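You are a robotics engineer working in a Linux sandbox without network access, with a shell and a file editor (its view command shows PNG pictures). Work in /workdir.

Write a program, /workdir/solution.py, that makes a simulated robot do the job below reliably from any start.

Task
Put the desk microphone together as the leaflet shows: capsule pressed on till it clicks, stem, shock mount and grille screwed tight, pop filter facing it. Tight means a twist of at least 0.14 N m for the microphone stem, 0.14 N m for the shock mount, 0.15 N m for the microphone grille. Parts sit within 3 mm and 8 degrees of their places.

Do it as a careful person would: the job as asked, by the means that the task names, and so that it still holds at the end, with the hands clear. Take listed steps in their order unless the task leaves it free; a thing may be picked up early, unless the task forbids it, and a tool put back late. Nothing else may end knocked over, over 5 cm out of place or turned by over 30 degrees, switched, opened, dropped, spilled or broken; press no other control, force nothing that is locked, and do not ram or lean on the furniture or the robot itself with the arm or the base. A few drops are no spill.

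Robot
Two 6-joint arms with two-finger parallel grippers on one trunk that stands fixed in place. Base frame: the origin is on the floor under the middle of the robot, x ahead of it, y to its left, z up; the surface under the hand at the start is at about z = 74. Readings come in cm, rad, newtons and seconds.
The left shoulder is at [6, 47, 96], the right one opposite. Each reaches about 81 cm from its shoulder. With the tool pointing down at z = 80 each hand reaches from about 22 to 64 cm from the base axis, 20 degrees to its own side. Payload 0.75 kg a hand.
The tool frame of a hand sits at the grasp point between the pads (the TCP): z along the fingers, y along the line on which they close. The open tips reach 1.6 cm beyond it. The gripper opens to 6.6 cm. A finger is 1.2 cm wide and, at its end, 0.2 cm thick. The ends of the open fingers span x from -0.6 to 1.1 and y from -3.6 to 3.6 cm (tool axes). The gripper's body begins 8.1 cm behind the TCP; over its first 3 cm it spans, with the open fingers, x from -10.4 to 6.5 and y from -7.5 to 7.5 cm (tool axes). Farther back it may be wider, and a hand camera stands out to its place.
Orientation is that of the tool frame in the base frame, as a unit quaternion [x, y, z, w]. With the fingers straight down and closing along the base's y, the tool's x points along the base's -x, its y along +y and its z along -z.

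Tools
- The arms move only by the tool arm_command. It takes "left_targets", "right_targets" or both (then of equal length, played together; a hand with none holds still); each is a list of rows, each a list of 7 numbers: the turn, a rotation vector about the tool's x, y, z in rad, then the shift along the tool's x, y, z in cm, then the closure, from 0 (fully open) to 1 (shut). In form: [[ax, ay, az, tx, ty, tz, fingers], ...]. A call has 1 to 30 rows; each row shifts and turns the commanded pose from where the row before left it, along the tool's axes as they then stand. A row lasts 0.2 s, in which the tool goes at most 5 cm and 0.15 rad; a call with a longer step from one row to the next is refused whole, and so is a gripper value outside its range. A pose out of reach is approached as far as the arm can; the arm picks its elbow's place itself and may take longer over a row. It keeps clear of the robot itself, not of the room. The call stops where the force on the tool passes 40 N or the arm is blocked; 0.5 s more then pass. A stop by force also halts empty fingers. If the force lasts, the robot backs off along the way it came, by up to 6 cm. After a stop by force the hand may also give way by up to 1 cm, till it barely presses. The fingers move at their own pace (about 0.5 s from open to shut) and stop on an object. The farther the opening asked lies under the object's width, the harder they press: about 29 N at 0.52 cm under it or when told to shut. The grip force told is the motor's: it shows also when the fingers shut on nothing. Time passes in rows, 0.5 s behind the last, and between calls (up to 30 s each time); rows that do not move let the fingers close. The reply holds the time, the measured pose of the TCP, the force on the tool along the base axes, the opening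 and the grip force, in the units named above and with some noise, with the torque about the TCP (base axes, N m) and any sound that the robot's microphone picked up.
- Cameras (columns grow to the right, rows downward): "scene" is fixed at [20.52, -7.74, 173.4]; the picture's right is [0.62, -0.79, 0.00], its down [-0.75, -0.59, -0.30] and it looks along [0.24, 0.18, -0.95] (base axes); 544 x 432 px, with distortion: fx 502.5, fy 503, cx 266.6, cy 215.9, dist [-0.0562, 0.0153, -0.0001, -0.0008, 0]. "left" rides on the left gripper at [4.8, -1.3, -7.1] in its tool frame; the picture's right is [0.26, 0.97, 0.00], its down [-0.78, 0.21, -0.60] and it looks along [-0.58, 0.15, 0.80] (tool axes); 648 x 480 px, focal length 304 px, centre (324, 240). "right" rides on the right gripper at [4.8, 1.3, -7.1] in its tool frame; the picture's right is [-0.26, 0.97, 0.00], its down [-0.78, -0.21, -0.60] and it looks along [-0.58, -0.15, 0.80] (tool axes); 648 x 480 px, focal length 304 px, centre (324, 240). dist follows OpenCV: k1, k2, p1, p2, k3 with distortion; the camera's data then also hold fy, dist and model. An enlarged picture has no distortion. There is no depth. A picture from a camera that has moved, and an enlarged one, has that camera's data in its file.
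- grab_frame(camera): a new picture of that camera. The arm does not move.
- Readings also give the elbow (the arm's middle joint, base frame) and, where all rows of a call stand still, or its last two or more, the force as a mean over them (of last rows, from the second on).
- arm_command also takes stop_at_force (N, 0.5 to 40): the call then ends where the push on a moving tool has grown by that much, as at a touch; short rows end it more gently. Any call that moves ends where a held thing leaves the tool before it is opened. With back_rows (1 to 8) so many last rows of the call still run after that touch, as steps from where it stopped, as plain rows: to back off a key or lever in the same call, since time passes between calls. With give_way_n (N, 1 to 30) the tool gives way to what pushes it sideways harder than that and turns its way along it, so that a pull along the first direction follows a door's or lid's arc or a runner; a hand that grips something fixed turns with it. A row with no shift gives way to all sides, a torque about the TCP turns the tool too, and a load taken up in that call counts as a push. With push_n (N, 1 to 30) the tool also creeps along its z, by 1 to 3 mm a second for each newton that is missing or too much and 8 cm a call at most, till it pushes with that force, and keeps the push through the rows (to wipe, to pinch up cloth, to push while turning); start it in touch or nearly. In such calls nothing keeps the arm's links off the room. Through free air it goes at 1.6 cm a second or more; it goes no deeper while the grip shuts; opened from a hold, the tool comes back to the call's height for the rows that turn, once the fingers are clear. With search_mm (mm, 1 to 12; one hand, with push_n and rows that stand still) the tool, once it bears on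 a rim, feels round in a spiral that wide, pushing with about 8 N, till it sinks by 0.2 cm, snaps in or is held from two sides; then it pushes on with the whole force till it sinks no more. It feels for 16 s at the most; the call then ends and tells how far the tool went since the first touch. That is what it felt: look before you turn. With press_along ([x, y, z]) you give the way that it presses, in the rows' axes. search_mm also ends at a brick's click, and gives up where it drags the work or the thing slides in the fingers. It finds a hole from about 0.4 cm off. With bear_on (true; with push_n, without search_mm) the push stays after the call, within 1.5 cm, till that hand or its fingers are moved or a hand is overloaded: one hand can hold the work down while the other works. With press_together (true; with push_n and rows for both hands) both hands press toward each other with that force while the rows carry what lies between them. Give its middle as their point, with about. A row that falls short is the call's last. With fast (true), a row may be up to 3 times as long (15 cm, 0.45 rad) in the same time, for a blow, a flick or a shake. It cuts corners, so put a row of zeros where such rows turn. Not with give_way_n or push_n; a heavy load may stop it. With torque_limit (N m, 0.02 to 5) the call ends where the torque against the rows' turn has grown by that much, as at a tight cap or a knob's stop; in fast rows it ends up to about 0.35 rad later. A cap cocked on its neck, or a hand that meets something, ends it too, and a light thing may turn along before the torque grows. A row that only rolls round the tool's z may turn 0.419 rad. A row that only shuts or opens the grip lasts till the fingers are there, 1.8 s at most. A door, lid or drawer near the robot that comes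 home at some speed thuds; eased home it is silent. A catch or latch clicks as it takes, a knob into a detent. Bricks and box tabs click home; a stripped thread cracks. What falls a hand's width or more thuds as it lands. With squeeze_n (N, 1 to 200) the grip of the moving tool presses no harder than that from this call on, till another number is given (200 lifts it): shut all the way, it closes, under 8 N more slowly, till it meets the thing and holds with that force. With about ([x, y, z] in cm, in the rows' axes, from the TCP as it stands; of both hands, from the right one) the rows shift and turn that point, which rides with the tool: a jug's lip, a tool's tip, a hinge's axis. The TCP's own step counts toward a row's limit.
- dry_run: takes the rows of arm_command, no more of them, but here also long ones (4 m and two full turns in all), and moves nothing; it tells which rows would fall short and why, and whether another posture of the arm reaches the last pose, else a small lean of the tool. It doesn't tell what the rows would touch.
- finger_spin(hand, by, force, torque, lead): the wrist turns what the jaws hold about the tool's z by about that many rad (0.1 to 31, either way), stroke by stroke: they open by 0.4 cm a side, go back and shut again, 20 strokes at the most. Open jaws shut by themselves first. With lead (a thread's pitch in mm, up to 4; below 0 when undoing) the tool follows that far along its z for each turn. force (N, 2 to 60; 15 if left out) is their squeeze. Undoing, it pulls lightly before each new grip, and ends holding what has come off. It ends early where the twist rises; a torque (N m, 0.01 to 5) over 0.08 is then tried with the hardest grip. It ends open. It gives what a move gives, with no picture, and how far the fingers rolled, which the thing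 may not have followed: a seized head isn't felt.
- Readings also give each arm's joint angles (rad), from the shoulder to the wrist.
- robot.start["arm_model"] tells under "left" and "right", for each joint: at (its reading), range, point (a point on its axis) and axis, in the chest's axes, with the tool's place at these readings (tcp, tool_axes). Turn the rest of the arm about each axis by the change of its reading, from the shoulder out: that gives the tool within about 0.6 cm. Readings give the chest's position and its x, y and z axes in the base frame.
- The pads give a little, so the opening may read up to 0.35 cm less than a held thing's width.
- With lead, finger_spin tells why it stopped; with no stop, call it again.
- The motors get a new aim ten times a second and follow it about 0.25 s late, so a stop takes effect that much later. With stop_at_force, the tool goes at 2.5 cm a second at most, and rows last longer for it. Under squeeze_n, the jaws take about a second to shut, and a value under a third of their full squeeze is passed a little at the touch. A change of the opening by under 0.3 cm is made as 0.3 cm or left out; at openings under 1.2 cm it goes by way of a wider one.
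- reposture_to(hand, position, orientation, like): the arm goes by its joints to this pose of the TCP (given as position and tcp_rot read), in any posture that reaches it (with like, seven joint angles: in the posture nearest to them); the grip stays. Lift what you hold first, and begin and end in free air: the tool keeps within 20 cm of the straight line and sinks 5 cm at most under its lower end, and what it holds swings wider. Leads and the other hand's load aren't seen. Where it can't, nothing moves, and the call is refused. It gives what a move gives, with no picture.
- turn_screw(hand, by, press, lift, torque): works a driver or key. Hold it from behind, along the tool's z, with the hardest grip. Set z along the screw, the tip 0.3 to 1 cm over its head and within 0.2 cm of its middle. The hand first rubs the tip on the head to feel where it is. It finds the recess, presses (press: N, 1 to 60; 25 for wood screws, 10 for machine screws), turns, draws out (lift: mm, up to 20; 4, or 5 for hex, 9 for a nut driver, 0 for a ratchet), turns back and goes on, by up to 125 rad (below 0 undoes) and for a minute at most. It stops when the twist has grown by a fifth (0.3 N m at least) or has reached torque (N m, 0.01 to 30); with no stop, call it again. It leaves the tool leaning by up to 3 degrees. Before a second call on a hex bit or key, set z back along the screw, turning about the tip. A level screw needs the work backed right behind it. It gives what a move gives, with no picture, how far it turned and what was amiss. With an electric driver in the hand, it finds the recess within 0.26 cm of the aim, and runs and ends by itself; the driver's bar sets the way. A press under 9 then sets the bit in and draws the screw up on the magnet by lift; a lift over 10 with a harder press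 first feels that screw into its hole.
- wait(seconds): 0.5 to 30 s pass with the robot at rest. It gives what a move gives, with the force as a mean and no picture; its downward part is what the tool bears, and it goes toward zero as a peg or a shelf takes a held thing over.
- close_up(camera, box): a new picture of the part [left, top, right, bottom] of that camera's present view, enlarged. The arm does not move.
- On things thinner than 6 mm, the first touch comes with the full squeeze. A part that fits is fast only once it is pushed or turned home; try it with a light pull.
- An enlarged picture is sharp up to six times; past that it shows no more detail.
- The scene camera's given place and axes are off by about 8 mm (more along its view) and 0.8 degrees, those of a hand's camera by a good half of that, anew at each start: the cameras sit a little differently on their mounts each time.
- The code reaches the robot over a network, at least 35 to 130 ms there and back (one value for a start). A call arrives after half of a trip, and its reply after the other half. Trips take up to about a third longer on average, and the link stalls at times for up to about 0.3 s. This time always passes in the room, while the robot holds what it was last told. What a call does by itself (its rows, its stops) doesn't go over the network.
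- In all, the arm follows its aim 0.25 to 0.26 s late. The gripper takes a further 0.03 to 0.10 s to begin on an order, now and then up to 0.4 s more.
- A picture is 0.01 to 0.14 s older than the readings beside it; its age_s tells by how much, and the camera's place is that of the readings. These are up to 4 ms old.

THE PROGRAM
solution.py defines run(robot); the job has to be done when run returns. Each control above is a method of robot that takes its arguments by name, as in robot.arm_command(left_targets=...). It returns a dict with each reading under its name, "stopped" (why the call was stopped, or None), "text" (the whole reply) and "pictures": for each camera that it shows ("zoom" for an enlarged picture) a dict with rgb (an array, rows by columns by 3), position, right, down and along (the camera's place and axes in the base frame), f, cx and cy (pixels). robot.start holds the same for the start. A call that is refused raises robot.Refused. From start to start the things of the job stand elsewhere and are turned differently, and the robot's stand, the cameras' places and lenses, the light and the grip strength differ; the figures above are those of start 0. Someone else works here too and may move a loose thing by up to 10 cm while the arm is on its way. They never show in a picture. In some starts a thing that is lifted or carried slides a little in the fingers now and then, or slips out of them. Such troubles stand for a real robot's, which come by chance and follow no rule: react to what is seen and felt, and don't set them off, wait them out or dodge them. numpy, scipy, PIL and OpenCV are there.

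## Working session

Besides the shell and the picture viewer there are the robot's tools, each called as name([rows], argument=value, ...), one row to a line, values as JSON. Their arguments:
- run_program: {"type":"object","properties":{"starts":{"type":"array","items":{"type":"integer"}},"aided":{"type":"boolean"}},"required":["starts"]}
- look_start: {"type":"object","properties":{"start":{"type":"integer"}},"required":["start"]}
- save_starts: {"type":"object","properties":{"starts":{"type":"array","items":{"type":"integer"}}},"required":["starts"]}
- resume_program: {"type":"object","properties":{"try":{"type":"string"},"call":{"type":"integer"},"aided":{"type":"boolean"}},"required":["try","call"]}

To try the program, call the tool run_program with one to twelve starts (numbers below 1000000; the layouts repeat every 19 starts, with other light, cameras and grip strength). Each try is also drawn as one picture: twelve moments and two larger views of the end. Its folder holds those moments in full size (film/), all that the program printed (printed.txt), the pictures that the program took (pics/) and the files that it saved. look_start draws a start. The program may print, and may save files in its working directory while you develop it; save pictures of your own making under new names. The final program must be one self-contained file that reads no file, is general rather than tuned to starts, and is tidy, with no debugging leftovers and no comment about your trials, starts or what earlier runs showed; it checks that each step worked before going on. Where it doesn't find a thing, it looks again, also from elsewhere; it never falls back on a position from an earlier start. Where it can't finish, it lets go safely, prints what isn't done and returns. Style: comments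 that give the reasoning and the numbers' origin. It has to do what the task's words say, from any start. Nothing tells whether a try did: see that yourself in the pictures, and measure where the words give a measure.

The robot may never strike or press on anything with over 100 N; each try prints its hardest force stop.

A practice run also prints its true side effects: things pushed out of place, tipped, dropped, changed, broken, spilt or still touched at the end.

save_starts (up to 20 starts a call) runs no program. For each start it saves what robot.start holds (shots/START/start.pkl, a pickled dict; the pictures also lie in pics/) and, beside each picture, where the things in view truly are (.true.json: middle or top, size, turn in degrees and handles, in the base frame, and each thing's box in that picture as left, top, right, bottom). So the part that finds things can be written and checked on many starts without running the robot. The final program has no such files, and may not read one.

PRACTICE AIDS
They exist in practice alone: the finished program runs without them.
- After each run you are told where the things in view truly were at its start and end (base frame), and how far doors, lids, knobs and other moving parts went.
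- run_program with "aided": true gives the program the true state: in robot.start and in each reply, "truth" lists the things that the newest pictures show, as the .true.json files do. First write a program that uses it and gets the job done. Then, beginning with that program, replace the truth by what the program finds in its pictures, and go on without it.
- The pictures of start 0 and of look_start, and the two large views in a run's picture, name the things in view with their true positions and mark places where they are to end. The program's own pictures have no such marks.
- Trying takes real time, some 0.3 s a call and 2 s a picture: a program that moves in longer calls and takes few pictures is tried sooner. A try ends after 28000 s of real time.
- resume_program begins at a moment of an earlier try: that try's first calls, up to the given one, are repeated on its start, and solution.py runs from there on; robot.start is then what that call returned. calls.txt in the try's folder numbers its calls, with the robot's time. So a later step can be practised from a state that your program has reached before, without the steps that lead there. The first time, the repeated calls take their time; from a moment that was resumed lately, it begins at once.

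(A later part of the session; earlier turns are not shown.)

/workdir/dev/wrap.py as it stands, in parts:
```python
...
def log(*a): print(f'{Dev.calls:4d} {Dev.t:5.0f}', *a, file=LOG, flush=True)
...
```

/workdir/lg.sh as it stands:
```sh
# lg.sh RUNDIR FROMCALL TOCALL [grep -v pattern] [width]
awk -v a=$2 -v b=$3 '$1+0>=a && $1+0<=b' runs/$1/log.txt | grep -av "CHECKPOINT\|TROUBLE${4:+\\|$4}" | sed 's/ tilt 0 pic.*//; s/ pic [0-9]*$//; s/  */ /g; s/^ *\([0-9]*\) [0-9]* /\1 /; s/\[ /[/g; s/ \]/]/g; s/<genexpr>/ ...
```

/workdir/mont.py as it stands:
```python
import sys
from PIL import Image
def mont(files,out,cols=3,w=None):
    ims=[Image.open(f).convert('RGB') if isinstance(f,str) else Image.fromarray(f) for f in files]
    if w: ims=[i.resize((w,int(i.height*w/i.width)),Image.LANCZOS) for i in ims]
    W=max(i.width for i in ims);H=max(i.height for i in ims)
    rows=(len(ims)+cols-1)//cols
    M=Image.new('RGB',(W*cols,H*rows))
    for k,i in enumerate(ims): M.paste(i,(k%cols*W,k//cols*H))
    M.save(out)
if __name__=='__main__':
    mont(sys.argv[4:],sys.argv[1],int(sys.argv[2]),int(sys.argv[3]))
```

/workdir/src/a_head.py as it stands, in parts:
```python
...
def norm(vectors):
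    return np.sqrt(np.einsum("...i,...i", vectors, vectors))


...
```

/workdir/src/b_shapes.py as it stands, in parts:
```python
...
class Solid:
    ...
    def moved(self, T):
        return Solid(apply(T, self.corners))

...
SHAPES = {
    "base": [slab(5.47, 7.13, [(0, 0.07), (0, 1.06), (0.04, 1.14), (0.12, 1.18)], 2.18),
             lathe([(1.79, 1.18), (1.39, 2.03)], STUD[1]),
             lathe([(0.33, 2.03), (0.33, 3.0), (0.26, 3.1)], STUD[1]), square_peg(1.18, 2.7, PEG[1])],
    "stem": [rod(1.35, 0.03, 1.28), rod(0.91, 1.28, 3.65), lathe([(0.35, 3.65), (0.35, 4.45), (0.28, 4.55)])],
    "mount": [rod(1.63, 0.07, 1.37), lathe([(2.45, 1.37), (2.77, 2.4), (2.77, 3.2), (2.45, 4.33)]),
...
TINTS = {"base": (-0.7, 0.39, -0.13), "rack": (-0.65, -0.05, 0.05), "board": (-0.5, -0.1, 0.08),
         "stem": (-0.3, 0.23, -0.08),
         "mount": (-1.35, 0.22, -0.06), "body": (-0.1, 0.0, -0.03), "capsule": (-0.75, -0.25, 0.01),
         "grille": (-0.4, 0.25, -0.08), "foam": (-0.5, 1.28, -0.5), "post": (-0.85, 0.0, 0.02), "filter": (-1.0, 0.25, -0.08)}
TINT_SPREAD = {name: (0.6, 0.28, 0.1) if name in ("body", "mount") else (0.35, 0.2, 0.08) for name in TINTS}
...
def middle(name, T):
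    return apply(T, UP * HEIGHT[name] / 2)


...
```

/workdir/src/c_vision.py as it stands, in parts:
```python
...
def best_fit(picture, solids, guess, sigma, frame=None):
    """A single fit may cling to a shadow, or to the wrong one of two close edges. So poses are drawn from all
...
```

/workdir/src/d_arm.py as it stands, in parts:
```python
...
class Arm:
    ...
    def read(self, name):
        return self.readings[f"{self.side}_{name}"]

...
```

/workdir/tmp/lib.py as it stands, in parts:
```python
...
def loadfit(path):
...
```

```bash
cd /workdir; cat tmp/lib.py | head -40; ls runs/057_start1/pics | grep "^[12][0-9][0-9]_.*png" | tr '\n' ' ' | cut -c1-900; cd runs/057_start1/fits; python3 ../../../mont.py ../../../tmp/m.png 4 300 0355_insp_mount.jpg 0362_insp_mount.jpg 0369_insp_mount.jpg 0378_insp_mount.jpg 0378_inspL_mount.jpg 0378_sight_built.jpg 0391_find_mount.jpg
```

```text
import pickle,glob,sys,time,os
sys.path.insert(0,'/workdir')
from mont import mont
for f in os.environ.get('SRC','a_head b_shapes c_vision d_arm e_cell f_plan').split(): exec(compile(open(f'/workdir/src/{f}.py').read(),f,'exec'))
np.set_printoptions(suppress=True,linewidth=220,precision=2)
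NAMES={'microphone base':'base','microphone stem':'stem','shock mount':'mount','microphone body':'body','microphone capsule':'capsule','microphone grille':'grille','foam windshield':'foam','pop filter post':'post','pop filter':'filter','peg board':'board'}
def truth_pose(t):
    T = turn(UP * t['yaw'] * DEG) @ turn(Y * t['tilt'] * DEG); return placed(T, t['centre'] - T[:3, 2] * t['size'][2] / 2)
RUNS={int(d.split('start')[1]):d for d in sorted(glob.glob('/workdir/runs/04[56]_*'))}
def load(st):
    D=pickle.load(open(RUNS[st]+'/data.pkl','rb'))
    class R: start=D['start']
    D['robot']=R; D['P']={NAMES[n]:truth_pose(t) for n,t in D['truth'].items() if n in NAMES}
    for n,T in D['P'].items():
        if n not in('stem','post','filter'): T[2,3]=74
    for k,p in enumerate(D['pics']): p['rgb']=cv2.imread(f'{RUNS[st]}/k{k}.png')[...,::-1].copy()
    return D
def handpic(arm,p):
    T=arm.chain.tool(p['q']+arm.errors[:6])
    arm.readings={arm.side+'_position':arm.chain.tool(p['q'])[:3,3],arm.side+'_tcp_rot':Rotation.from_matrix(arm.chain.tool(p['q'])[:3,:3]).as_quat(),arm.side+'_finger_gap':6.6,arm.side+'_joint angles':np.insert(p['q']*arm.chain.signs,2,0)}
    return Picture(p,T@arm.on_mount(arm.errors),[(s,T@shift(Y*k*p['gap']/2)) for k,s in FINGERS])
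def draw(pic,solids,T,size=260,im=None,col=(255,0,0),zoom=None):
    o=(255*(pic.smooth/255)**.7).astype('u1') if im is None else im
    uv=pic.outline(solids,T,3/pic.scale(T[:3,3]))[1]
    if not len(uv): return np.zeros((size,size,3),'u1')
    c=(uv.min(0)+uv.max(0))/2; k=zoom or min(4,.85*size/np.ptp(uv,axis=0).max())
    o=cv2.warpAffine(o,np.c_[np.eye(2)*k,size/2-k*c],(size,size),flags=cv2.INTER_CUBIC)
    for u in (uv-c)*k+size/2: cv2.circle(o,tuple((u*16).astype(int).tolist()),12,col,-1,cv2.LINE_AA,4)
    return o
import json
def loadfit(path):
    d=pickle.load(open(path,'rb')); run=os.path.dirname(os.path.dirname(path))
    files=sorted(glob.glob(run+'/pics/*.png'),key=lambda f:int(os.path.basename(f).split('_')[0]))
    if 'raw' in d: f=min((f for f in files if 'zoom' not in f and 'scene' not in f),key=lambda f:norm(np.array(json.load(open(f[:-3]+'json'))['position'])-d['raw']))
    else: f=files[d['n']]
    rgb=cv2.imread(f)[...,::-1].copy()
    bl=[((([x for _,x in FINGERS]+GRIPPER)[i] if m=='finger' else SHAPES[m][min(i,len(SHAPES[m])-1)]),T) for (m,i),T in d['blockers']]
    d['rgb']=rgb; d['file']=f; d['pic']=Picture(dict(rgb=rgb,f=d['f'],cx=d['c'][0],cy=d['c'][1]),d['pose'],bl)
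    return d
103_left.png 108_left.png 118_left.png 122_left.png 135_left.png 139_left.png 145_left.png 155_left.png 158_left.png 170_left.png 178_right.png 182_right.png 201_right.png 206_left.png 211_left.png 221_left.png 225_left.png 227_left.png 249_left.png 257_right.png 265_right.png 275_right.png 285_right.png 295_right.png 
```

View /workdir/tmp/m.png

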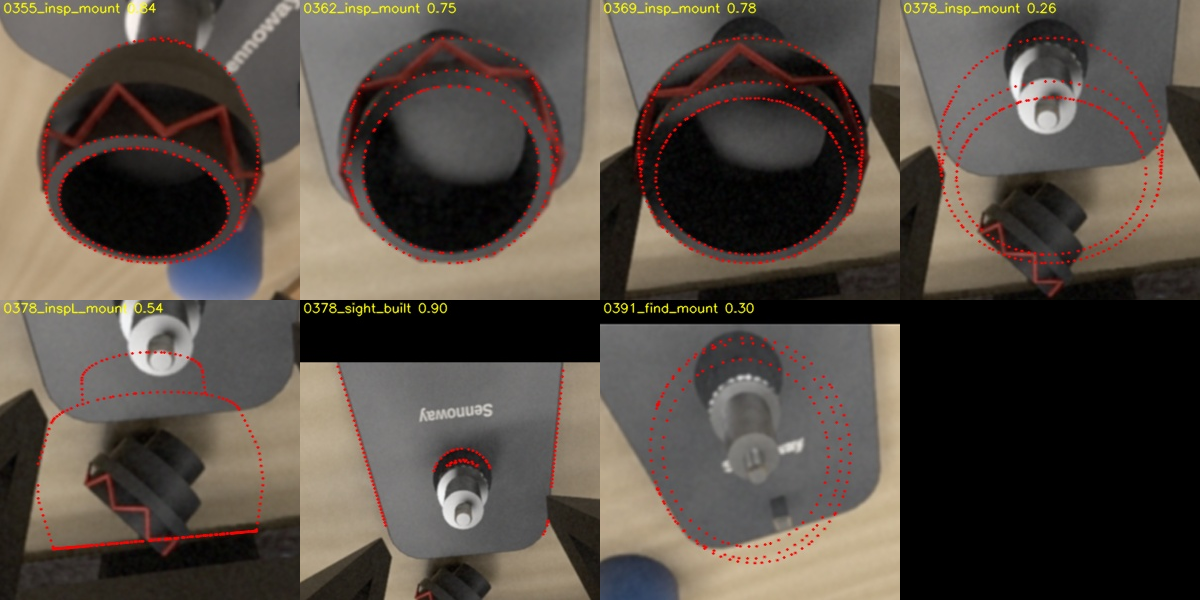

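```bash
cd /workdir; sh lg.sh 057_start3 60 125 | cut -c1-330; sh lg.sh 057_start3 470 500; echo; sh lg.sh 057_start3 1085 1286 "inspL grille\|measL" 150
```

```text
82 poses base[52. -1.]:[-0.09 0.02 0.] foam[38. -23.]:[0.02 0.03 -0.11] grille[35. -14.]:[-0.03 -0.05 0.] body[54. 12.]:[-0.15 0.15 -0.02] capsule[30. 8.]:[-0.08 -0.07 -0.02] mount[38. 8.]:[-0.09 -0.1
82 site [31. -12. 74.]
82 GRIP grille r lean-0 c0.0 at[34.8 -14. 74.] q[0.9 0.6 1.7 -0. 0.8 0.1]
85 find grille q0.89 d [0.2 0. 0.] [-0.19 -0. 0.03] err [-0.22 -0.06 0.03]
90 find grille q0.00 d [0. 0. -0.] [0. 0. 0.] err [5.58 0.94 0.03]
90 !! trouble: the grille is not where it was expected
90 let go right None None F [0.6, 0.4, 1.2]
122 sight built q0.92 d [0.1 -0.2 -0.1] [0.05 0.04 -0.02] err [-0.05 0.05 -0.02]
122 insp stem q0.27 d [0.1 -0.1 0.] [-0.07 -0.08 -0.4] err [17.58 0.53 3.21] tilt 100
122 inspL stem q0.54 d [20. -17.9 -0.] [-0.12 -0.53 -1.3] err [16.84 -0.7 2.06] tilt 100
122 !! trouble: the stem sits askew
123 poses base[52. -1.]:[-0.05 0.05 -0.02] foam[38. -23.]:[0.02 0.03 -0.11] body[54. 12.]:[-0.15 0.15 -0.02] capsule[30. 8.]:[-0.08 -0.07 -0.02] mount[38. 8.]:[-0.09 -0.11 0.04] board[58. -20.]:[0.09 
123 site [31. -12. 73.98]
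123 GRIP grille r lean-0 c0.0 at[28.8 -15. 74.] q[0.9 0.5 1.9 0. 0.7 0.1]
476 sight built q0.83 d [-0.4 0.1 -8.1] [0.06 -0.31 0.02] err [-0.08 -0.06 0.02]
476 GRIP stem r lean-0 c0.1 at[47. -19.9 74.1] q[0.6 0.7 1.4 -0. 1. -0.5]
482 find stem q0.79 d [0. -0.3 -0.] [-0.02 -0.19 0.01] err [-0.18 -0.22 0.15]
486 find stem q0.83 d [0.3 -0.1 -0.] [-0.05 -0. -0.1] err [-0.24 -0.23 0.06]
491 gap 1.78
496 meas stem q0.80 d [0.6 -0.3 -0.] [0.09 0.09 0.05] err [-0.14 -0.27 -0.04]
496 measL stem q0.79 d [1.2 -0.7 -0.] [0.08 0.1 0.11] err [-0.17 -0.29 0.02]
496 INSERT stem r lean0 c0.2 at[31.5 -12.1 76.2] q[0.9 0.5 1.7 0. 0.9 -0.5]
497 STOP stopped in row 6 (right hand): the held thing left the tool; the commanded pose is now the measured one
497 !! trouble: the right hand was stopped on its way
497 let go right stem [46.96 -19.93 84.59] F [-0.1, -0.1, -1.2]

1085 stroke True end 0.44 roll -0.66 gap 3.96 [30.54 -13.22 92.34] F [1.5, 1.6, 1.6] [-0.05, 0.06, 0.2, 0.25, 0.28, 0.3, 0.27, 0.31, 0.28, 0.29, 0.29,
1085 let go right None None F [1.5, 1.6, 1.6]
1091 let go left None None F [-2.5, 4.2, 1.5]
1100 sight built q0.73 d [0.2 0.1 -0.3] [-0.17 -0.21 -0.14] err [-0.22 -0.13 -0.14]
1100 GRIP foam r lean0 c0.3 at[37.8 -22.9 73.9] q[0.6 0.5 1.9 -0. 0.7 0.9]
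1105 find foam q0.94 d [-0. 0.2 -0.] [-0.18 -0.6 0.09] err [-0.25 -0.08 -0.03]
1109 find foam q0.92 d [0. -0.1 0.] [-0.03 0.02 0.01] err [-0.29 -0.06 -0.02]
1114 STOP stopped in row 1 (right hand): the held thing left the tool; the commanded pose is now the measured one
1114 gap 5.14
1119 meas foam q0.67 d [-0.1 -0.4 -0.] [-0.05 0.04 0.14] err [-0.27 -0.03 -0.01]
1119 INSERT foam r lean0 c0.5 at[31.5 -12.1 89.5] q[0.9 0.3 1.6 -0. 1.2 0.1]
1127 meas foam q0.72 d [0.3 -0.2 -0.] [0.02 0.02 -0.] err [-0.23 -0.22 0.07] tilt 1
1127 sight built q0.75 d [0.5 0. -0.1] [0.1 0.09 0.05] err [-0.12 -0.06 0.05]
1127 insp grille q0.81 d [-0.1 -0. 0.] [-0. -0.03 0.] err [-0.16 -0.24 0.06]
1129 meas foam q0.72 d [0.3 -0.2 0.] [0.01 0.02 0.] err [-0.24 -0.21 0.05] tilt 1
1129 sight built q0.74 d [0.5 0.1 0.1] [-0.01 0.04 0.06] err [-0.13 -0.03 0.06]
1129 insp grille q0.80 d [0.1 -0. 0.] [-0. -0.02 -0.01] err [-0.16 -0.19 0.06]
1164 lowered -4.95 of 4.7 F [0.8, -0.1, 1.5]
1164 let go right foam [30.63 -13.29 88.91] F [0.8, -0.1, 1.5]
1170 sight built q0.87 d [-0. -0.2 0.] [-0.07 0.03 0.07] err [-0.2 0. 0.07]
1170 insp foam q0.31 d [0.3 0.3 -0.] [0.07 -0.1 1.27] err [-1.44 -1.63 0.95] tilt 37
1170 inspL foam q0.61 d [-15. 15.6 -0.] [0.65 0.54 0.49] err [-0.13 -0.26 -0.03] tilt 37
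1170 !! trouble: the foam sits askew
1170 let go right None None F [0.3, 0.6, -1.5]
1179 GRIP foam r lean-2 c0.6 at[31.1 -12.6 92.1] q[0.9 0.3 1.5 0. 1.4 0.1]
1183 find foam q0.64 d [-0.1 0.1 -0.] [-0.07 -0.05 0.2] err [-0.19 -0.31 0.17] tilt 37
1187 find foam q0.60 d [-0. 0.1 -0.] [0.03 -0.02 -0.1] err [-0.16 -0.32 0.07] tilt 37
1192 gap 5.4
1194 STOP stopped in row 1 (right hand): the held thing left the tool; the commanded pose is now the measured one
1197 meas foam q0.59 d [-0.2 0.2 0.] [-0.03 0.04 -0.11] err [-0.14 -0.22 0.05] tilt 33
1197 INSERT foam r lean20 c0.7 at[31.5 -12.1 89.7] q[1. 0.1 1.9 -0. 0.8 0.1]
1205 meas foam q0.60 d [-0.1 0.1 0.] [-0.01 -0.02 0.03] err [-0.2 -0.33 -0.09] tilt 11
1205 sight built q0.94 d [0.3 -0.1 0.3] [0.19 -0.05 -0.04] err [-0.01 -0.06 -0.04]
1205 insp grille q0.92 d [-0. 0. -0.] [-0. -0. -0.01] err [-0.09 -0.17 -0.05]
1207 meas foam q0.60 d [-0.1 0.1 0.] [-0.01 -0. 0.01] err [-0.24 -0.21 -0.] tilt 11
1207 sight built q0.91 d [0.4 -0.1 0.] [0. 0.03 -0.05] err [-0.01 -0.04 -0.05]
1207 insp grille q0.92 d [-0.1 -0.1 -0.] [-0.01 -0.01 -0.01] err [-0.11 -0.17 -0.06]
1241 lowered -3.99 of 4.7 F [0.9, -0.6, 8.4]
1241 let go right foam [30.78 -13. 89.75] F [0.9, -0.6, 8.4]
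1247 sight built q0.89 d [0.5 -0.1 -0.2] [-0.03 0.08 -0.05] err [-0.05 0.03 -0.05]
1247 insp foam q0.33 d [-0.1 0.1 -0.] [0.14 0.05 0.01] err [-0.77 -1. -0.62] tilt 23
1247 inspL foam q0.75 d [-14.4 12.7 -0.] [0.23 0.19 0.76] err [-0.08 -0.17 -0.02] tilt 23
1247 !! trouble: the foam sits askew
1247 let go right None None F [-0.2, -0.6, -1.2]
1256 GRIP foam r lean1 c0.3 at[30.9 -13.1 92.2] q[0.9 0.3 1.5 0. 1.3 0.1]
1260 find foam q0.80 d [-0.2 -0.1 0.] [-0.01 -0.06 0.04] err [-0.1 -0.23 0.02] tilt 23
1264 find foam q0.74 d [-0.1 -0.1 0.] [-0.01 -0.03 -0.04] err [-0.11 -0.26 -0.02] tilt 23
1269 STOP stopped in row 1 (right hand): the held thing left the tool; the commanded pose is now the measured one
1269 gap 5.32
1271 STOP stopped in row 1 (right hand): the held thing left the tool; the commanded pose is now the measured one
1274 meas foam q0.60 d [-0.3 0.3 -0.] [-0.19 -0.19 0.19] err [-0.26 -0.4 0.09] tilt 24
1274 INSERT foam r lean20 c0.7 at[31.5 -12.1 89.6] q[1. 0.1 1.9 -0. 0.8 0.1]
1282 meas foam q0.60 d [-0.3 0.3 -0.] [-0.01 0.01 0.02] err [-0.28 -0.31 0.06] tilt 4
1282 sight built q0.42 d [-0.2 -0. -0.9] [-0.02 -0.02 0.04] err [-0.07 0.01 0.04]
1282 insp grille q0.09 d [-0. -0. 0.] [0. 0.01 0.] err [-4. 3.16 -3.56] tilt 16
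1282 !! trouble: the grille is not on its seat
1282 PUT r lean20 c1.5 at[32. 7. 74.] q[1.1 0.9 1.2 -0. 0.7 0.1]
1283 HEARD thud
1284 meas foam q0.33 d [-0.1 0.1 0.] [0.13 0.29 0.48] err [8.98 4.13 3.96] tilt 177
1284 !! trouble: the foam is not in the fingers
```

```bash
cd /workdir; for r in 054_start6 057_start0 057_start2; do echo == $r; grep -a "foam\|lowered" runs/$r/log.txt | grep -av "poses\|measL\|CHECK\|find" | tail -n 16 | sed 's/ pic [0-9]*$//; s/  */ /g' | cut -c1-130; done; cd runs/057_start3/fits; python3 ../../../mont.py ../../../tmp/m.png 4 300 1119_meas_foam.jpg 1129_meas_foam.jpg 1129_insp_grille.jpg 1170_inspL_foam.jpg 1197_meas_foam.jpg 1247_inspL_foam.jpg 1274_meas_foam.jpg 1282_insp_grille.jpg
```

```text
== 054_start6
 696 1117 <genexpr> foam q0.68 d [ 2.1 -1.7 0. ] [0.01 0.05 0.21] err [ 0.09 0.81 -0.38] tilt 1
 699 1127 <genexpr> foam q0.60 d [-0.2 -0.2 0. ] [-0.02 0.05 0.16] err [ 0.28 0.66 -0.25] tilt 1
 699 1127 <genexpr> foam q0.66 d [-2.2 -1.3 0.1] [ 0.04 -0.01 0.16] err [ 0.29 0.7 -0.25] tilt 1
 709 1136 let go right foam [ 53.06 -34.95 72.73] F [-0.6, -0.8, 3.4]
 746 1180 GRIP foam r lean10 c0.1 at[ 53.1 -34.5 73.9] q[ 0.3 0.6 1.6 -0. 0.7 0. ]
 764 1198 <genexpr> foam q0.45 d [-0.1 0.2 -0. ] [ 0.36 -0.03 -0.11] err [0.3 0.8 1.46] tilt 1
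 764 1198 <genexpr> foam q0.75 d [ 0.4 -1.4 0. ] [ 0.48 0.01 -1.86] err [ 0.34 0.82 -0.29] tilt 1
 764 1198 INSERT foam r lean10 c0.5 at[34.1 0.4 89.3] q[ 1. 0.6 1.1 -0. 1.3 0.2]
 769 1209 <genexpr> foam q0.58 d [-0.4 0.3 0. ] [ 0.02 -0.02 0.01] err [ 0.06 0.7 -0.34] tilt 2
 769 1209 <genexpr> foam q0.76 d [-1.7 1.5 0. ] [-0.06 -0.07 0.04] err [ 0.04 0.72 -0.32] tilt 2
 771 1212 <genexpr> foam q0.62 d [ 0.2 -0.2 -0. ] [ 0.01 0.01 -0.07] err [ 0.12 0.83 -0.46] tilt 3
 771 1212 <genexpr> foam q0.74 d [-1.5 1.3 0. ] [-0.11 -0.14 -0.02] err [ 0.06 0.77 -0.4 ] tilt 3
 784 1226 let go right foam [34.08 0.34 89.07] F [1.6, 1.5, 8.4]
 790 1230 sight foam q0.91 d [ 0.1 -0.3 -0. ] [-0.04 -0.05 -0. ] err [-0.08 0.62 -0.12] tilt 0
 794 1236 sight foam q0.88 d [0.4 0.2 0. ] [ 0.04 -0.08 -0.05] err [-0.03 0.68 0.02] tilt 0
 896 1359 END ['base', 'stem', 'mount', 'body', 'capsule', 'grille', 'foam', 'post', 'filter'] cpu 146 real 894 mem 509
== 057_start0
 882 1271 meas foam q0.74 d [ 0.6 -0.6 0. ] [ 0.06 -0.01 0.05] err [ 0.68 0.3 -0.06] tilt 0
 882 1271 INSERT foam r lean0 c0.5 at[33.5 -3.7 89.3] q[ 1. 0.6 1.1 -0. 1.4 0.1]
 890 1282 meas foam q0.77 d [ 0.5 -0.3 0. ] [0.02 0.02 0.01] err [ 0.47 0.38 -0.05] tilt 1
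 892 1286 meas foam q0.73 d [ 0.4 -0.3 0. ] [ 0.01 0.02 -0.01] err [ 0.48 0.31 -0.19] tilt 1
 914 1307 lowered -1.71 of 4.7 F [0.5, -0.2, 4.1]
 914 1307 let go right foam [34.44 -3.3 91.99] F [0.5, -0.2, 4.1]
 920 1311 insp foam q0.91 d [-0.2 -0.1 -0. ] [-0.01 -0.02 -2.01] err [ 0.54 0.34 -0.08] tilt 0
 920 1311 inspL foam q0.92 d [-0.3 -0.1 -0. ] [-0.01 -0.02 -2.01] err [ 0.54 0.34 -0.08] tilt 0
 924 1317 insp foam q0.97 d [ 0.2 -0.3 -0. ] [-0.17 -0.06 -2.1 ] err [ 0.51 0.38 -0.17] tilt 0
 924 1317 inspL foam q0.98 d [ 0.2 -0.4 -0. ] [-0.17 -0.06 -2.09] err [ 0.51 0.38 -0.16] tilt 0
 937 1330 lowered -0.28 of 0.8 F [2.0, 4.5, 4.8]
 944 1336 insp foam q0.96 d [-0.1 -0.3 -0. ] [-0.01 0.15 -2.1 ] err [ 0.53 0.45 -0.08] tilt 0
 944 1336 inspL foam q0.96 d [-0. -0.5 -0. ] [-0. 0.16 -2.1 ] err [ 0.53 0.45 -0.08] tilt 0
 987 1391 lowered -0.54 of 1.5 F [-1.3, -1.9, 11.8]
1043 1463 lowered -0.32 of 1.5 F [0.2, 0.3, 10.7]
1052 1481 END ['base', 'stem', 'mount', 'body', 'capsule', 'grille', 'foam', 'post', 'filter'] cpu 233 real 1116 mem 501
== 057_start2
 837 1249 meas foam q0.92 d [ 0.5 -0.5 0. ] [ 0.04 -0. -0.18] err [-0.04 -0.13 -0.04] tilt 1
 837 1249 INSERT foam r lean0 c0.5 at[31.5 -4.3 89.4] q[ 1. 0.5 1.2 0. 1.4 -0.1]
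 846 1262 meas foam q0.89 d [ 0.6 -0.3 0. ] [ 0.02 0.03 -0.01] err [ 0.04 -0.07 0.05] tilt 0
 848 1266 meas foam q0.90 d [ 0.7 -0.3 0. ] [0.01 0.03 0.01] err [-0.02 -0.18 0.05] tilt 0
 886 1299 lowered -4.81 of 4.7 F [-1.3, -0.1, 3.8]
 886 1299 let go right foam [31.67 -4.73 89.04] F [-1.3, -0.1, 3.8]
 892 1303 insp foam q0.92 d [0.5 0.1 0. ] [ 0.14 -0.13 -1.9 ] err [-0.05 -0.13 0.12] tilt 0
 892 1303 inspL foam q0.92 d [ 0.6 -0. 0. ] [ 0.14 -0.13 -1.89] err [-0.05 -0.14 0.12] tilt 0
 896 1309 insp foam q0.96 d [0.4 0.1 0. ] [ 0.13 -0.1 -2.01] err [-0.04 -0.1 0.04] tilt 0
 896 1309 inspL foam q0.96 d [ 0.5 -0.2 0. ] [ 0.14 -0.1 -2.01] err [-0.05 -0.11 0.04] tilt 0
 911 1324 lowered -0.58 of 0.8 F [1.1, 2.2, 10.5]
 918 1329 insp foam q0.90 d [0.3 0.1 0. ] [ 0.06 -0.11 -1.93] err [ 0. -0.05 0.07] tilt 0
 918 1329 inspL foam q0.93 d [ 0.4 0. -0. ] [ 0.06 -0.11 -1.93] err [ 0. -0.05 0.06] tilt 0
 959 1382 lowered -0.29 of 1.5 F [-1.2, -3.1, 12.1]
1012 1443 lowered -0.2 of 1.5 F [-0.6, -0.6, 7.2]
1020 1457 END ['base', 'stem', 'mount', 'body', 'capsule', 'grille', 'foam', 'post', 'filter'] cpu 225 real 1096 mem 449
```

View /workdir/tmp/m.png

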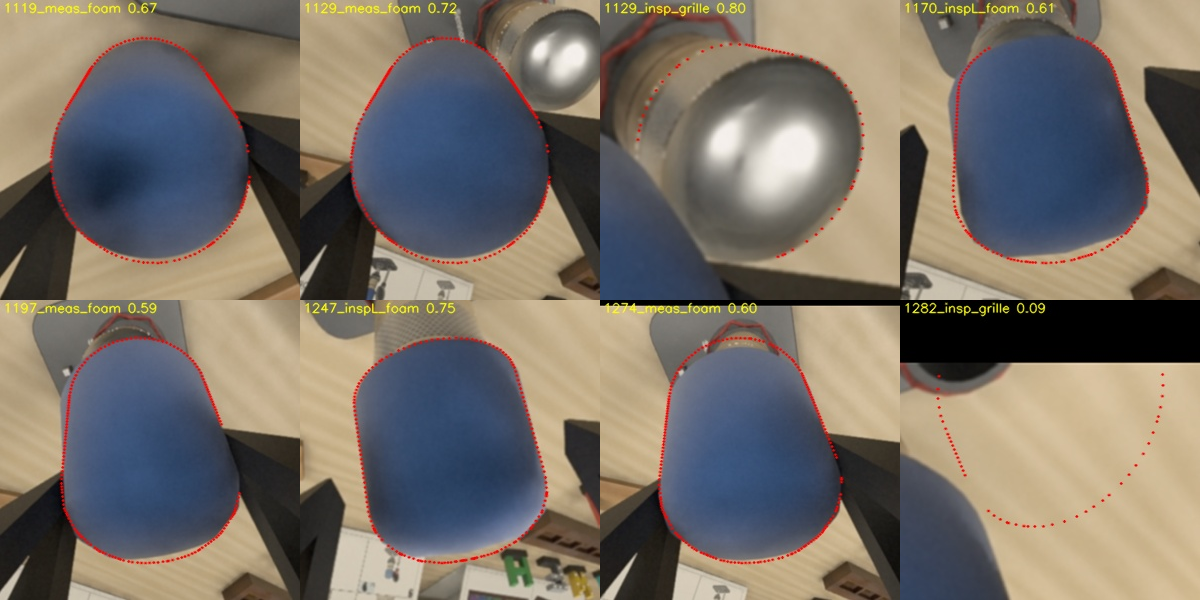

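```bash
cd /workdir; sh lg.sh 057_start3 1329 1620 "inspL grille\|insp\|sight" 130 | grep -av "^[0-9]* poses" | head -70; cd runs/057_start3/fits; ls | grep "^1[3-5].*foam.jpg" | grep -v insp | tr '\n' ' '
```

```text
1329 !! trouble: the foam is not on its seat
1344 GRIP foam r lean-0 c0.0 at[23.3 3.9 74.1] q[1.2 0.9 1.1 -0. 1.1 -0.1]
1348 find foam q0.59 d [0.4 -0.1 0.] [-0.17 -0.25 0.35] err [-0.12 -0.02 0.42] tilt 180
1352 find foam q0.84 d [0.5 0.1 0.] [0.01 -0.03 0.79] err [-0.1 -0.07 1.21] tilt 180
1356 STOP stopped in row 1 (right hand): the held thing left the tool; the commanded pose is now the measured one
1356 gap 5.1
1361 meas foam q0.41 d [-0.3 0.1 -0.] [0. -0.12 -0.16] err [-0.14 -0.05 3.34] tilt 179
1361 measL foam q0.58 d [-0.7 0.1 -0.] [0. -0.13 -1.45] err [-0.14 -0.05 2.04] tilt 179
1361 INSERT foam r lean0 c0.5 at[31.5 -12.1 89.7] q[0.9 0.3 1.6 -0. 1.3 0.1]
1369 meas foam q0.28 d [0. -0. -0.] [0.03 -0.05 -0.18] err [13.72 -9.49 21.85] tilt 180
1369 measL foam q0.43 d [11.3 -9.6 0.] [1.23 1.5 0.21] err [14.45 -8.49 22.15] tilt 180
1369 !! trouble: the grille is not on its seat
1435 let go right foam [35.85 -14.82 80.99] F [-3.5, -4.2, 15.5]
1467 !! trouble: the foam is not on its seat
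1497 GRIP foam r lean-0 c0.1 at[20.9 -6.8 74.1] q[1.2 0.6 1.7 -0. 0.8 -0.6]
1500 find foam q0.53 d [0.2 -0.2 -0.] [-0.29 -0.02 0.07] err [-0.28 0.15 0.13] tilt 180
1505 find foam q0.97 d [0.5 0.1 -0.] [0.12 -0.12 1.04] err [-0.15 0.01 1.18] tilt 180
1513 gap 5.3
1518 meas foam q0.21 d [-0.1 -0. 0.] [0.1 -0.32 -0.2] err [-0.03 -0.46 9.77] tilt 180
1518 measL foam q0.24 d [-0.8 -0.3 -0.] [0.07 -0.27 -0.8] err [-0.07 -0.37 9.17] tilt 180
1518 !! trouble: the foam is not in the fingers
1518 PUT r lean0 c5.2 at[32. 7. 74.] q[1.1 1.2 0.6 -0. 1.4 2.4]
1521 meas foam q0.13 d [0. 0. 0.] [0.09 -0.35 0.] err [11.17 13.88 3.25] tilt 180
1521 measL foam q0.27 d [4.4 1.2 0.] [0.39 -1.18 0.09] err [11.53 12.83 3.33] tilt 180
1521 !! trouble: the foam is not in the fingers
1530 let go right foam [31.99 7.25 72.2] F [-4.3, -7.7, 10.4]
1562 !! trouble: the foam is not on its seat
1592 GRIP foam r lean-0 c0.1 at[20.9 -6.8 74.1] q[1.2 0.6 1.7 -0. 0.8 -0.7]
1596 find foam q0.55 d [0.1 0.2 -0.] [0.06 0.16 0.04] err [0.08 0.33 0.1] tilt 180
1601 find foam q0.54 d [-0.1 0.1 0.] [0.02 -0.03 0.02] err [0.11 0.3 0.13] tilt 180
1610 gap 5.28
1615 meas foam q0.18 d [-0.2 -0.1 -0.] [0.1 -0.17 0.14] err [0.13 -0.04 9.95] tilt 180
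1615 measL foam q0.22 d [2. 0.6 0.] [0.18 -0.5 -0.53] err [0.25 -0.47 9.27] tilt 180
1615 !! trouble: the foam is not in the fingers
1615 PUT r lean0 c5.2 at[32. 7. 74.] q[1.1 1.2 0.6 -0. 1.4 2.4]
1618 meas foam q0.13 d [-0. -0. -0.] [0. 0.01 0.5] err [11.05 14.29 4.06] tilt 180
1618 measL foam q0.31 d [3.9 1.1 0.] [0.42 -1.3 1.15] err [11.52 12.79 4.7] tilt 180
1618 !! trouble: the foam is not in the fingers
1348_find_foam.jpg 1352_find_foam.jpg 1361_measL_foam.jpg 1361_meas_foam.jpg 1369_measL_foam.jpg 1369_meas_foam.jpg 1500_find_foam.jpg 1505_find_foam.jpg 1518_measL_foam.jpg 1518_meas_foam.jpg 1521_measL_foam.jpg 1521_meas_foam.jpg 1596_find_foam.jpg 
```

View /workdir/runs/057_start3/film.png

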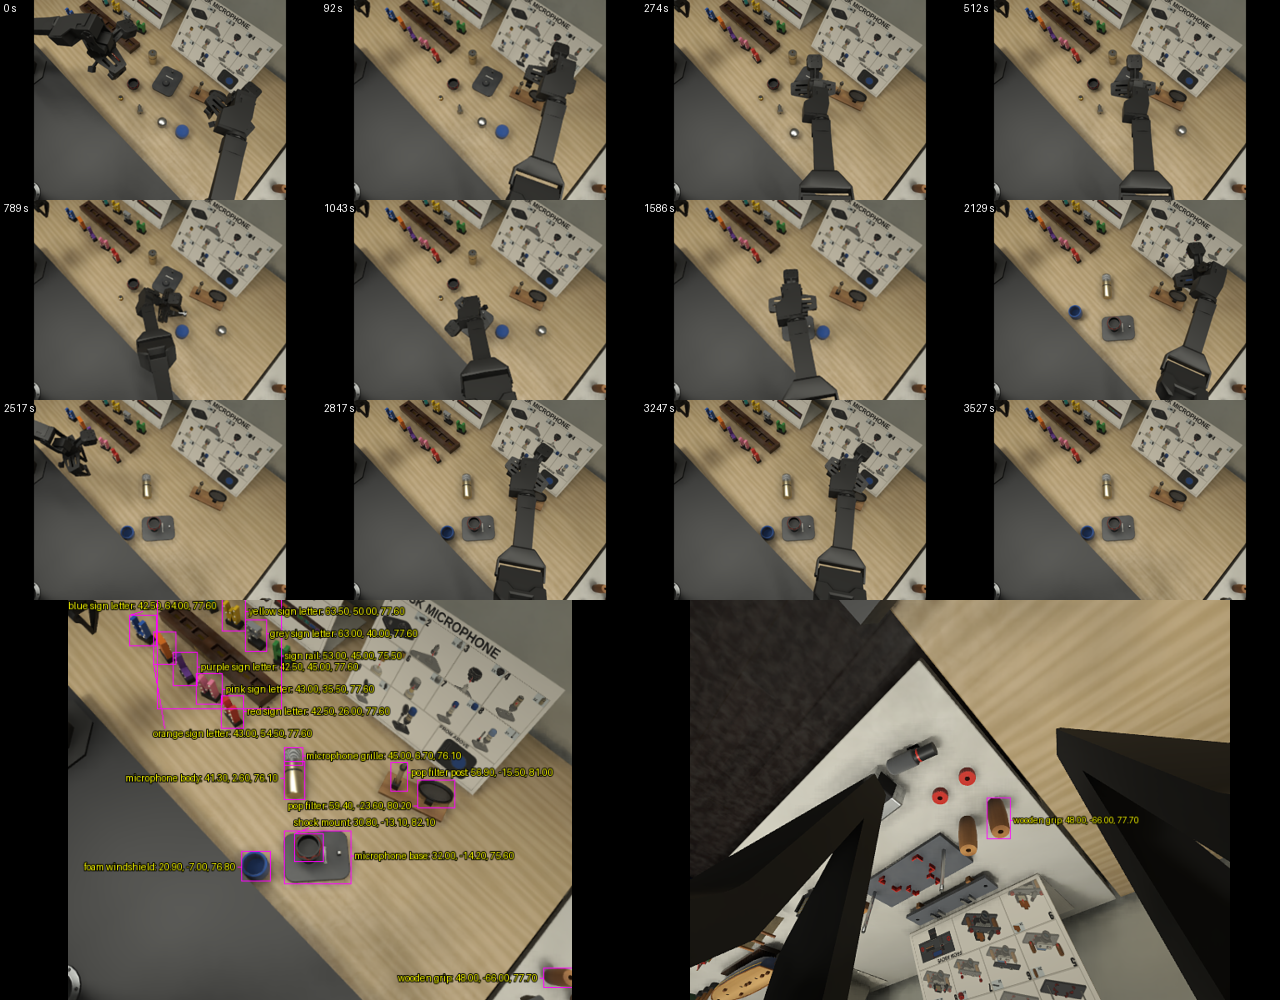

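```bash
cd /workdir; export OMP_NUM_THREADS=1 OPENBLAS_NUM_THREADS=1; cat > tmp/tint.py <<'E'
exec(open('/workdir/tmp/lib.py').read())
import collections
S=collections.defaultdict(list); TB=collections.defaultdict(list)
for run in sys.argv[1:]:
    files=sorted(glob.glob(run+'/fits/*.pkl'))
    files=[f for f in files if any(k in f for k in('_find_','_insp_','_meas_'))]
    for f in files[::2] if 'start1' not in run else files:
        d=loadfit(f); n=d['name']; pic=d['pic']; t=d['truth'].get(n); T=d['fit']
        e=norm(middle(n,T)-t['centre']) if t else 99
        mask=pic.mask([(s,T) for s in SHAPES[n]]); inner=(cv2.erode(mask,None)>0)&(pic.mask(pic.blockers)==0)
        if not inner.any(): continue
        tint=np.median(pic.tints[inner],0); w=norm((tint-TINTS[n])/TINT_SPREAD[n])
        logs=np.log(pic.smooth+4); tab=(logs[0,0]@np.array([[1/3,-1,1],[1/3,0,-1],[1/3,1,0]]))-pic.tints[0,0]
        TB[run,d['file'].split('_')[-1]].append(tab)
        S[n,f.split('_')[-2],e<1.3].append(np.r_[np.exp(-(w/2.5)**2),tint])
for k in sorted(S):
    a=np.array(S[k]); print(k,len(a),'factor',np.percentile(a[:,0],[0,25,50,100]),'tint',np.median(a[:,1:],0),a[:,1:].std(0))
for k in TB: a=np.array(TB[k]); print(k,len(a),np.percentile(a,[0,25,50,75,100],axis=0).T.round(2).tolist())
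E
time python3 tmp/tint.py runs/057_start0 runs/057_start1 runs/057_start2
```

```text
('base', 'find', np.True_) 4 factor [0.93 0.96 0.97 0.99] tint [-0.75  0.43 -0.14] [0.12 0.02 0.02]
('body', 'find', np.True_) 4 factor [0.87 0.88 0.89 0.91] tint [-0.52  0.02 -0.01] [0.04 0.07 0.03]
('body', 'insp', np.True_) 7 factor [0.56 0.65 0.71 0.8 ] tint [ 0.22  0.18 -0.08] [0.43 0.24 0.08]
('body', 'meas', np.True_) 4 factor [0.88 0.89 0.9  0.92] tint [-0.43 -0.07  0.03] [0.13 0.   0.01]
('capsule', 'find', np.True_) 2 factor [0.41 0.42 0.43 0.45] tint [-1.05 -0.63  0.09] [0.02 0.02 0.  ]
('capsule', 'insp', np.True_) 1 factor [0.88 0.88 0.88 0.88] tint [-0.99 -0.26  0.06] [0. 0. 0.]
('capsule', 'meas', np.True_) 3 factor [0.03 0.04 0.05 0.06] tint [-1.07 -0.93  0.22] [0.12 0.01 0.  ]
('filter', 'find', np.True_) 2 factor [0.83 0.85 0.88 0.94] tint [-0.97  0.13 -0.03] [0.09 0.04 0.01]
('filter', 'insp', np.True_) 1 factor [0.91 0.91 0.91 0.91] tint [-1.09  0.37 -0.11] [0. 0. 0.]
('filter', 'meas', np.True_) 3 factor [0.02 0.06 0.1  0.94] tint [-0.77 -0.35  0.09] [0.23 0.32 0.12]
('foam', 'find', np.True_) 4 factor [0.77 0.86 0.94 0.99] tint [-0.69  1.26 -0.49] [0.12 0.04 0.03]
('foam', 'insp', np.True_) 3 factor [0.52 0.54 0.56 0.59] tint [-0.66  1.08 -0.38] [0.11 0.01 0.  ]
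('foam', 'meas', np.True_) 4 factor [0.25 0.3  0.44 0.91] tint [-0.59  0.9  -0.42] [0.09 0.18 0.05]
('grille', 'find', np.True_) 2 factor [0.94 0.95 0.96 0.98] tint [-0.49  0.24 -0.08] [0.09 0.03 0.02]
('grille', 'insp', np.True_) 9 factor [0.55 0.61 0.69 0.92] tint [-0.91  0.32 -0.11] [0.22 0.03 0.01]
('grille', 'meas', np.True_) 3 factor [0.95 0.95 0.96 0.97] tint [-0.53  0.3  -0.11] [0.01 0.04 0.01]
('mount', 'find', np.False_) 7 factor [0.37 0.54 0.57 0.99] tint [-0.29  0.13 -0.  ] [0.46 0.08 0.04]
('mount', 'find', np.True_) 14 factor [0.59 0.72 0.82 1.  ] tint [-1.88  0.31 -0.07] [0.38 0.05 0.03]
('mount', 'insp', np.False_) 16 factor [0.37 0.37 0.37 0.74] tint [ 0.04  0.01 -0.  ] [0.22 0.01 0.  ]
('mount', 'insp', np.True_) 11 factor [0.19 0.23 0.26 0.8 ] tint [-3.03  0.35 -0.11] [0.69 0.02 0.01]
('mount', 'meas', np.True_) 13 factor [0.56 0.61 0.64 0.82] tint [-2.15  0.28 -0.07] [0.54 0.22 0.06]
('post', 'find', np.True_) 2 factor [0.88 0.91 0.93 0.97] tint [-0.65  0.01  0.01] [0.11 0.03 0.01]
('post', 'insp', np.True_) 1 factor [0.09 0.09 0.09 0.09] tint [ 0.27  0.32 -0.1 ] [0. 0. 0.]
('post', 'meas', np.True_) 3 factor [0.8  0.84 0.88 0.91] tint [-0.53 -0.02  0.01] [0.05 0.01 0.  ]
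('stem', 'find', np.True_) 16 factor [0.56 0.75 0.82 0.97] tint [-0.48  0.16 -0.05] [0.29 0.11 0.04]
('stem', 'insp', np.True_) 8 factor [0.14 0.15 0.17 0.44] tint [-1.46  0.28 -0.1 ] [0.14 0.03 0.02]
('stem', 'meas', np.True_) 13 factor [0.62 0.66 0.7  0.88] tint [-0.44  0.06 -0.02] [0.26 0.13 0.04]
('runs/057_start0', 'right.png') 22 [[4.16, 4.56, 4.76, 4.85, 4.94], [-0.55, -0.53, -0.49, -0.47, 0.27], [-0.08, 0.18, 0.2, 0.21, 0.26]]
('runs/057_start0', 'left.png') 27 [[4.09, 4.68, 4.84, 4.87, 4.94], [-0.5, -0.45, -0.44, -0.43, -0.15], [0.03, 0.15, 0.15, 0.16, 0.2]]
('runs/057_start1', 'left.png') 28 [[3.63, 4.67, 4.83, 4.95, 5.1], [-0.5, -0.49, -0.48, -0.47, -0.31], [0.14, 0.18, 0.19, 0.19, 0.27]]
('runs/057_start1', 'right.png') 36 [[4.6, 4.89, 4.93, 4.97, 5.02], [-0.44, -0.43, -0.42, -0.4, -0.35], [0.13, 0.14, 0.14, 0.14, 0.15]]
('runs/057_start2', 'right.png') 25 [[4.38, 4.89, 4.94, 4.98, 5.07], [-0.59, -0.49, -0.48, -0.44, -0.41], [0.14, 0.15, 0.16, 0.17, 0.19]]
('runs/057_start2', 'left.png') 22 [[3.87, 4.73, 4.85, 4.9, 4.98], [-0.45, -0.43, -0.42, -0.41, -0.19], [0.07, 0.13, 0.13, 0.14, 0.15]]
real	0m14.178s
user	0m12.908s
sys	0m0.595s
```

```bash
cd /workdir; cat tmp/plan.py; cat sub.py; ls tmp | tr '\n' ' '; ls runs | tr '\n' ' ' | tail -c 700
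```

```text
exec(open('tmp/lib.py').read())
def desc(w):
    if w is None: return 'NONE'
    T=w.pose@w.grasp.tool; return f"{w.arm.side[0]}{np.degrees(np.arcsin(-T[2,0])):.0f}/{w.cost:.1f}"
for st in sorted(RUNS)[int(sys.argv[1])::2]:
    c=pickle.load(open(f'tmp/cell{st}.pkl','rb')); c.__class__=Planner; t0=time.time()
    R=c.poses.pop('rack'); c.poses|={n:R@T for n,T in RACKED.items()}
    D=load(st); c.poses.setdefault('mount',D['P']['mount'])
    for n in ROUND: T=c.poses[n]; c.poses[n]=resting(n,middle(n,T),bearing(T[:2,2]) if n=='stem' else 0,100*DEG*(n=='stem'))
    o=f"{st} B{c.poses['base'][:2,3].round()}"
    try:
        c.choose_site(); o+=f" W{apply(c.site,STUD)[:2]} {time.time()-t0:.0f}s"
        for k in range(9):
            todo=c.in_the_way(c.site); todo+=[n for n in ROUND if c.carriage(n)[0]>10]
            if not todo: break
            x,n=min((cheapest(c.holds(n))[0],n) for n in todo)
            if x==np.inf:
                o+=f' NOPICK {n}'; n=min((m for m in ROUND if m!=n),key=lambda m:norm(c.poses[m][:3,3]-c.poses[n][:3,3]))
            a,b=c.staging(n); c.poses[n]=b.pose; o+=f" {n[:4]}:{desc(a)}>{desc(b)}"+('L' if b.pose[2,2]<.5 else '')
        o+=' |'
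        while norm((c.site-c.poses['base'])[:2,3])>1:
            a,step=c.leg(); o+=f" base:{desc(a)}:{norm(step):.0f}"; c.poses['base']=shift(step)@c.poses['base']
        for n in ORDER:
            x,a,b=c.carriage(n); o+=(f" {n[:4]}:{desc(a)}>{desc(b)}" if x>4.5 else '') if a else f' NO {n}'; c.poses[n]=seat(n,c.poses); c.built.append(n)
            if n=='grille': o+=f' hold{c.steadying(c.poses)[0]:.1f}'
    except Trouble as e: o+=' TROUBLE '+str(e)
    print(o,f'{time.time()-t0:.0f}s',flush=True)
import glob
def sub(*pairs):
    for a,b in zip(pairs[::2],pairs[1::2]):
        hits=[p for p in sorted(glob.glob('/workdir/src/[a-i]_*.py'))+['/workdir/dev/wrap.py'] if a in open(p).read()]
        assert len(hits)==1 and open(hits[0]).read().count(a)==1,(a,hits)
        s=open(hits[0]).read(); open(hits[0],'w').write(s.replace(a,b))
a.png a.txt b.png b.txt bare0.png bare1.png bare10.png bare11.png bare12.png bare18.png bare2.png bare3.png bare4.png bare5.png bare6.png bare7.png bare8.png bare9.png cal.py cal2.py cal3.py cal_006_start1.pkl cal_006_start17.pkl cell0.pkl cell1.pkl cell10.pkl cell11.pkl cell12.pkl cell18.pkl cell2.pkl cell3.pkl cell4.pkl cell5.pkl cell6.pkl cell7.pkl cell8.pkl cell9.pkl col.py det.py err0.pkl err1.pkl err10.pkl err11.pkl err12.pkl err18.pkl err2.pkl err3.pkl err4.pkl err5.pkl err6.pkl err7.pkl err8.pkl err9.pkl errT0.pkl errT1.pkl errT10.pkl errT11.pkl errT12.pkl errT18.pkl errT2.pkl errT3.pkl errT4.pkl errT5.pkl errT6.pkl errT7.pkl errT8.pkl errT9.pkl fing.py fing2.py g1.py g2.py g3.py geo.py glob.pkl glob1.py glob2.py glob3.py lib.py m.png map.py o.txt o0.txt o1.txt o2 p.out plan.py prof.py rect.py sfm.pkl sfm.py sfm_g.pkl t.py t2.py tint.py x.py  018_start1 019_start1 020_start1 021_start1 021_start17 021_start3 022_start1 023_start1 024_start1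 025_start1 026_start1 027_start1 028_start1 029_start1 030_start1 031_start1 032_start1 033_start1 034_start1 035_start1 036_start1 037_start1 038_start1 039_start1 040_start1 041_start1 042_start1 043_start1 044_start1 045_start0 045_start18 045_start2 045_start8 046_start1 046_start10 046_start11 046_start12 046_start18 046_start2 046_start3 046_start4 046_start5 046_start6 046_start7 046_start9 047_start6 048_start6 049_start6 050_start6 051_start6 052_start6 053_start1 053_start6 054_start1 054_start6 055_start1 055_start4 056_start0 056_start1 057_start0 057_start1 057_start2 057_start3 
```

```bash
cd /workdir; export OMP_NUM_THREADS=1 OPENBLAS_NUM_THREADS=1; cat > tmp/t.py <<'E'
exec(open('/workdir/tmp/lib.py').read())
for f in 'runs/057_start0/fits/0882_meas_foam.pkl runs/057_start0/fits/0892_meas_foam.pkl runs/057_start2/fits/0837_meas_foam.pkl runs/057_start2/fits/0848_meas_foam.pkl runs/057_start3/fits/1119_meas_foam.pkl runs/057_start3/fits/1129_meas_foam.pkl'.split():
    d=loadfit(f); o=[]
    for g in np.arange(4.9,5.7,.1):
        S=[s.moved(np.diag([1,g/5.6,1,1])) for s in SHAPES['foam']]
        o.append(best_fit(d['pic'],S,d['guess'],d['sigma'],*d['a']).quality)
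    print(f[5:],np.array(o))
E
python3 tmp/t.py; grep -a -B1 -A1 "left the tool" runs/057_start[023]/log.txt | grep -a " gap"
```

```text
057_start0/fits/0882_meas_foam.pkl [0.6  0.61 0.69 0.75 0.78 0.8  0.7  0.68]
057_start0/fits/0892_meas_foam.pkl [0.66 0.62 0.73 0.72 0.78 0.79 0.74 0.7 ]
057_start2/fits/0837_meas_foam.pkl [0.65 0.64 0.65 0.76 0.94 0.93 0.9  0.69]
057_start2/fits/0848_meas_foam.pkl [0.63 0.66 0.67 0.73 0.89 0.91 0.89 0.8 ]
057_start3/fits/1119_meas_foam.pkl [0.62 0.58 0.66 0.81 0.84 0.9  0.87 0.69]
057_start3/fits/1129_meas_foam.pkl [0.66 0.67 0.73 0.79 0.82 0.86 0.84 0.78]
runs/057_start0/log.txt-  91   190    gap 5.33
runs/057_start0/log.txt- 877  1268    gap 5.21
runs/057_start2/log.txt- 832  1246    gap 5.42
runs/057_start3/log.txt-1114  1807    gap 5.14
runs/057_start3/log.txt-1192  1898    gap 5.4
runs/057_start3/log.txt-1269  1982    gap 5.32
runs/057_start3/log.txt-1356  2145    gap 5.1
```

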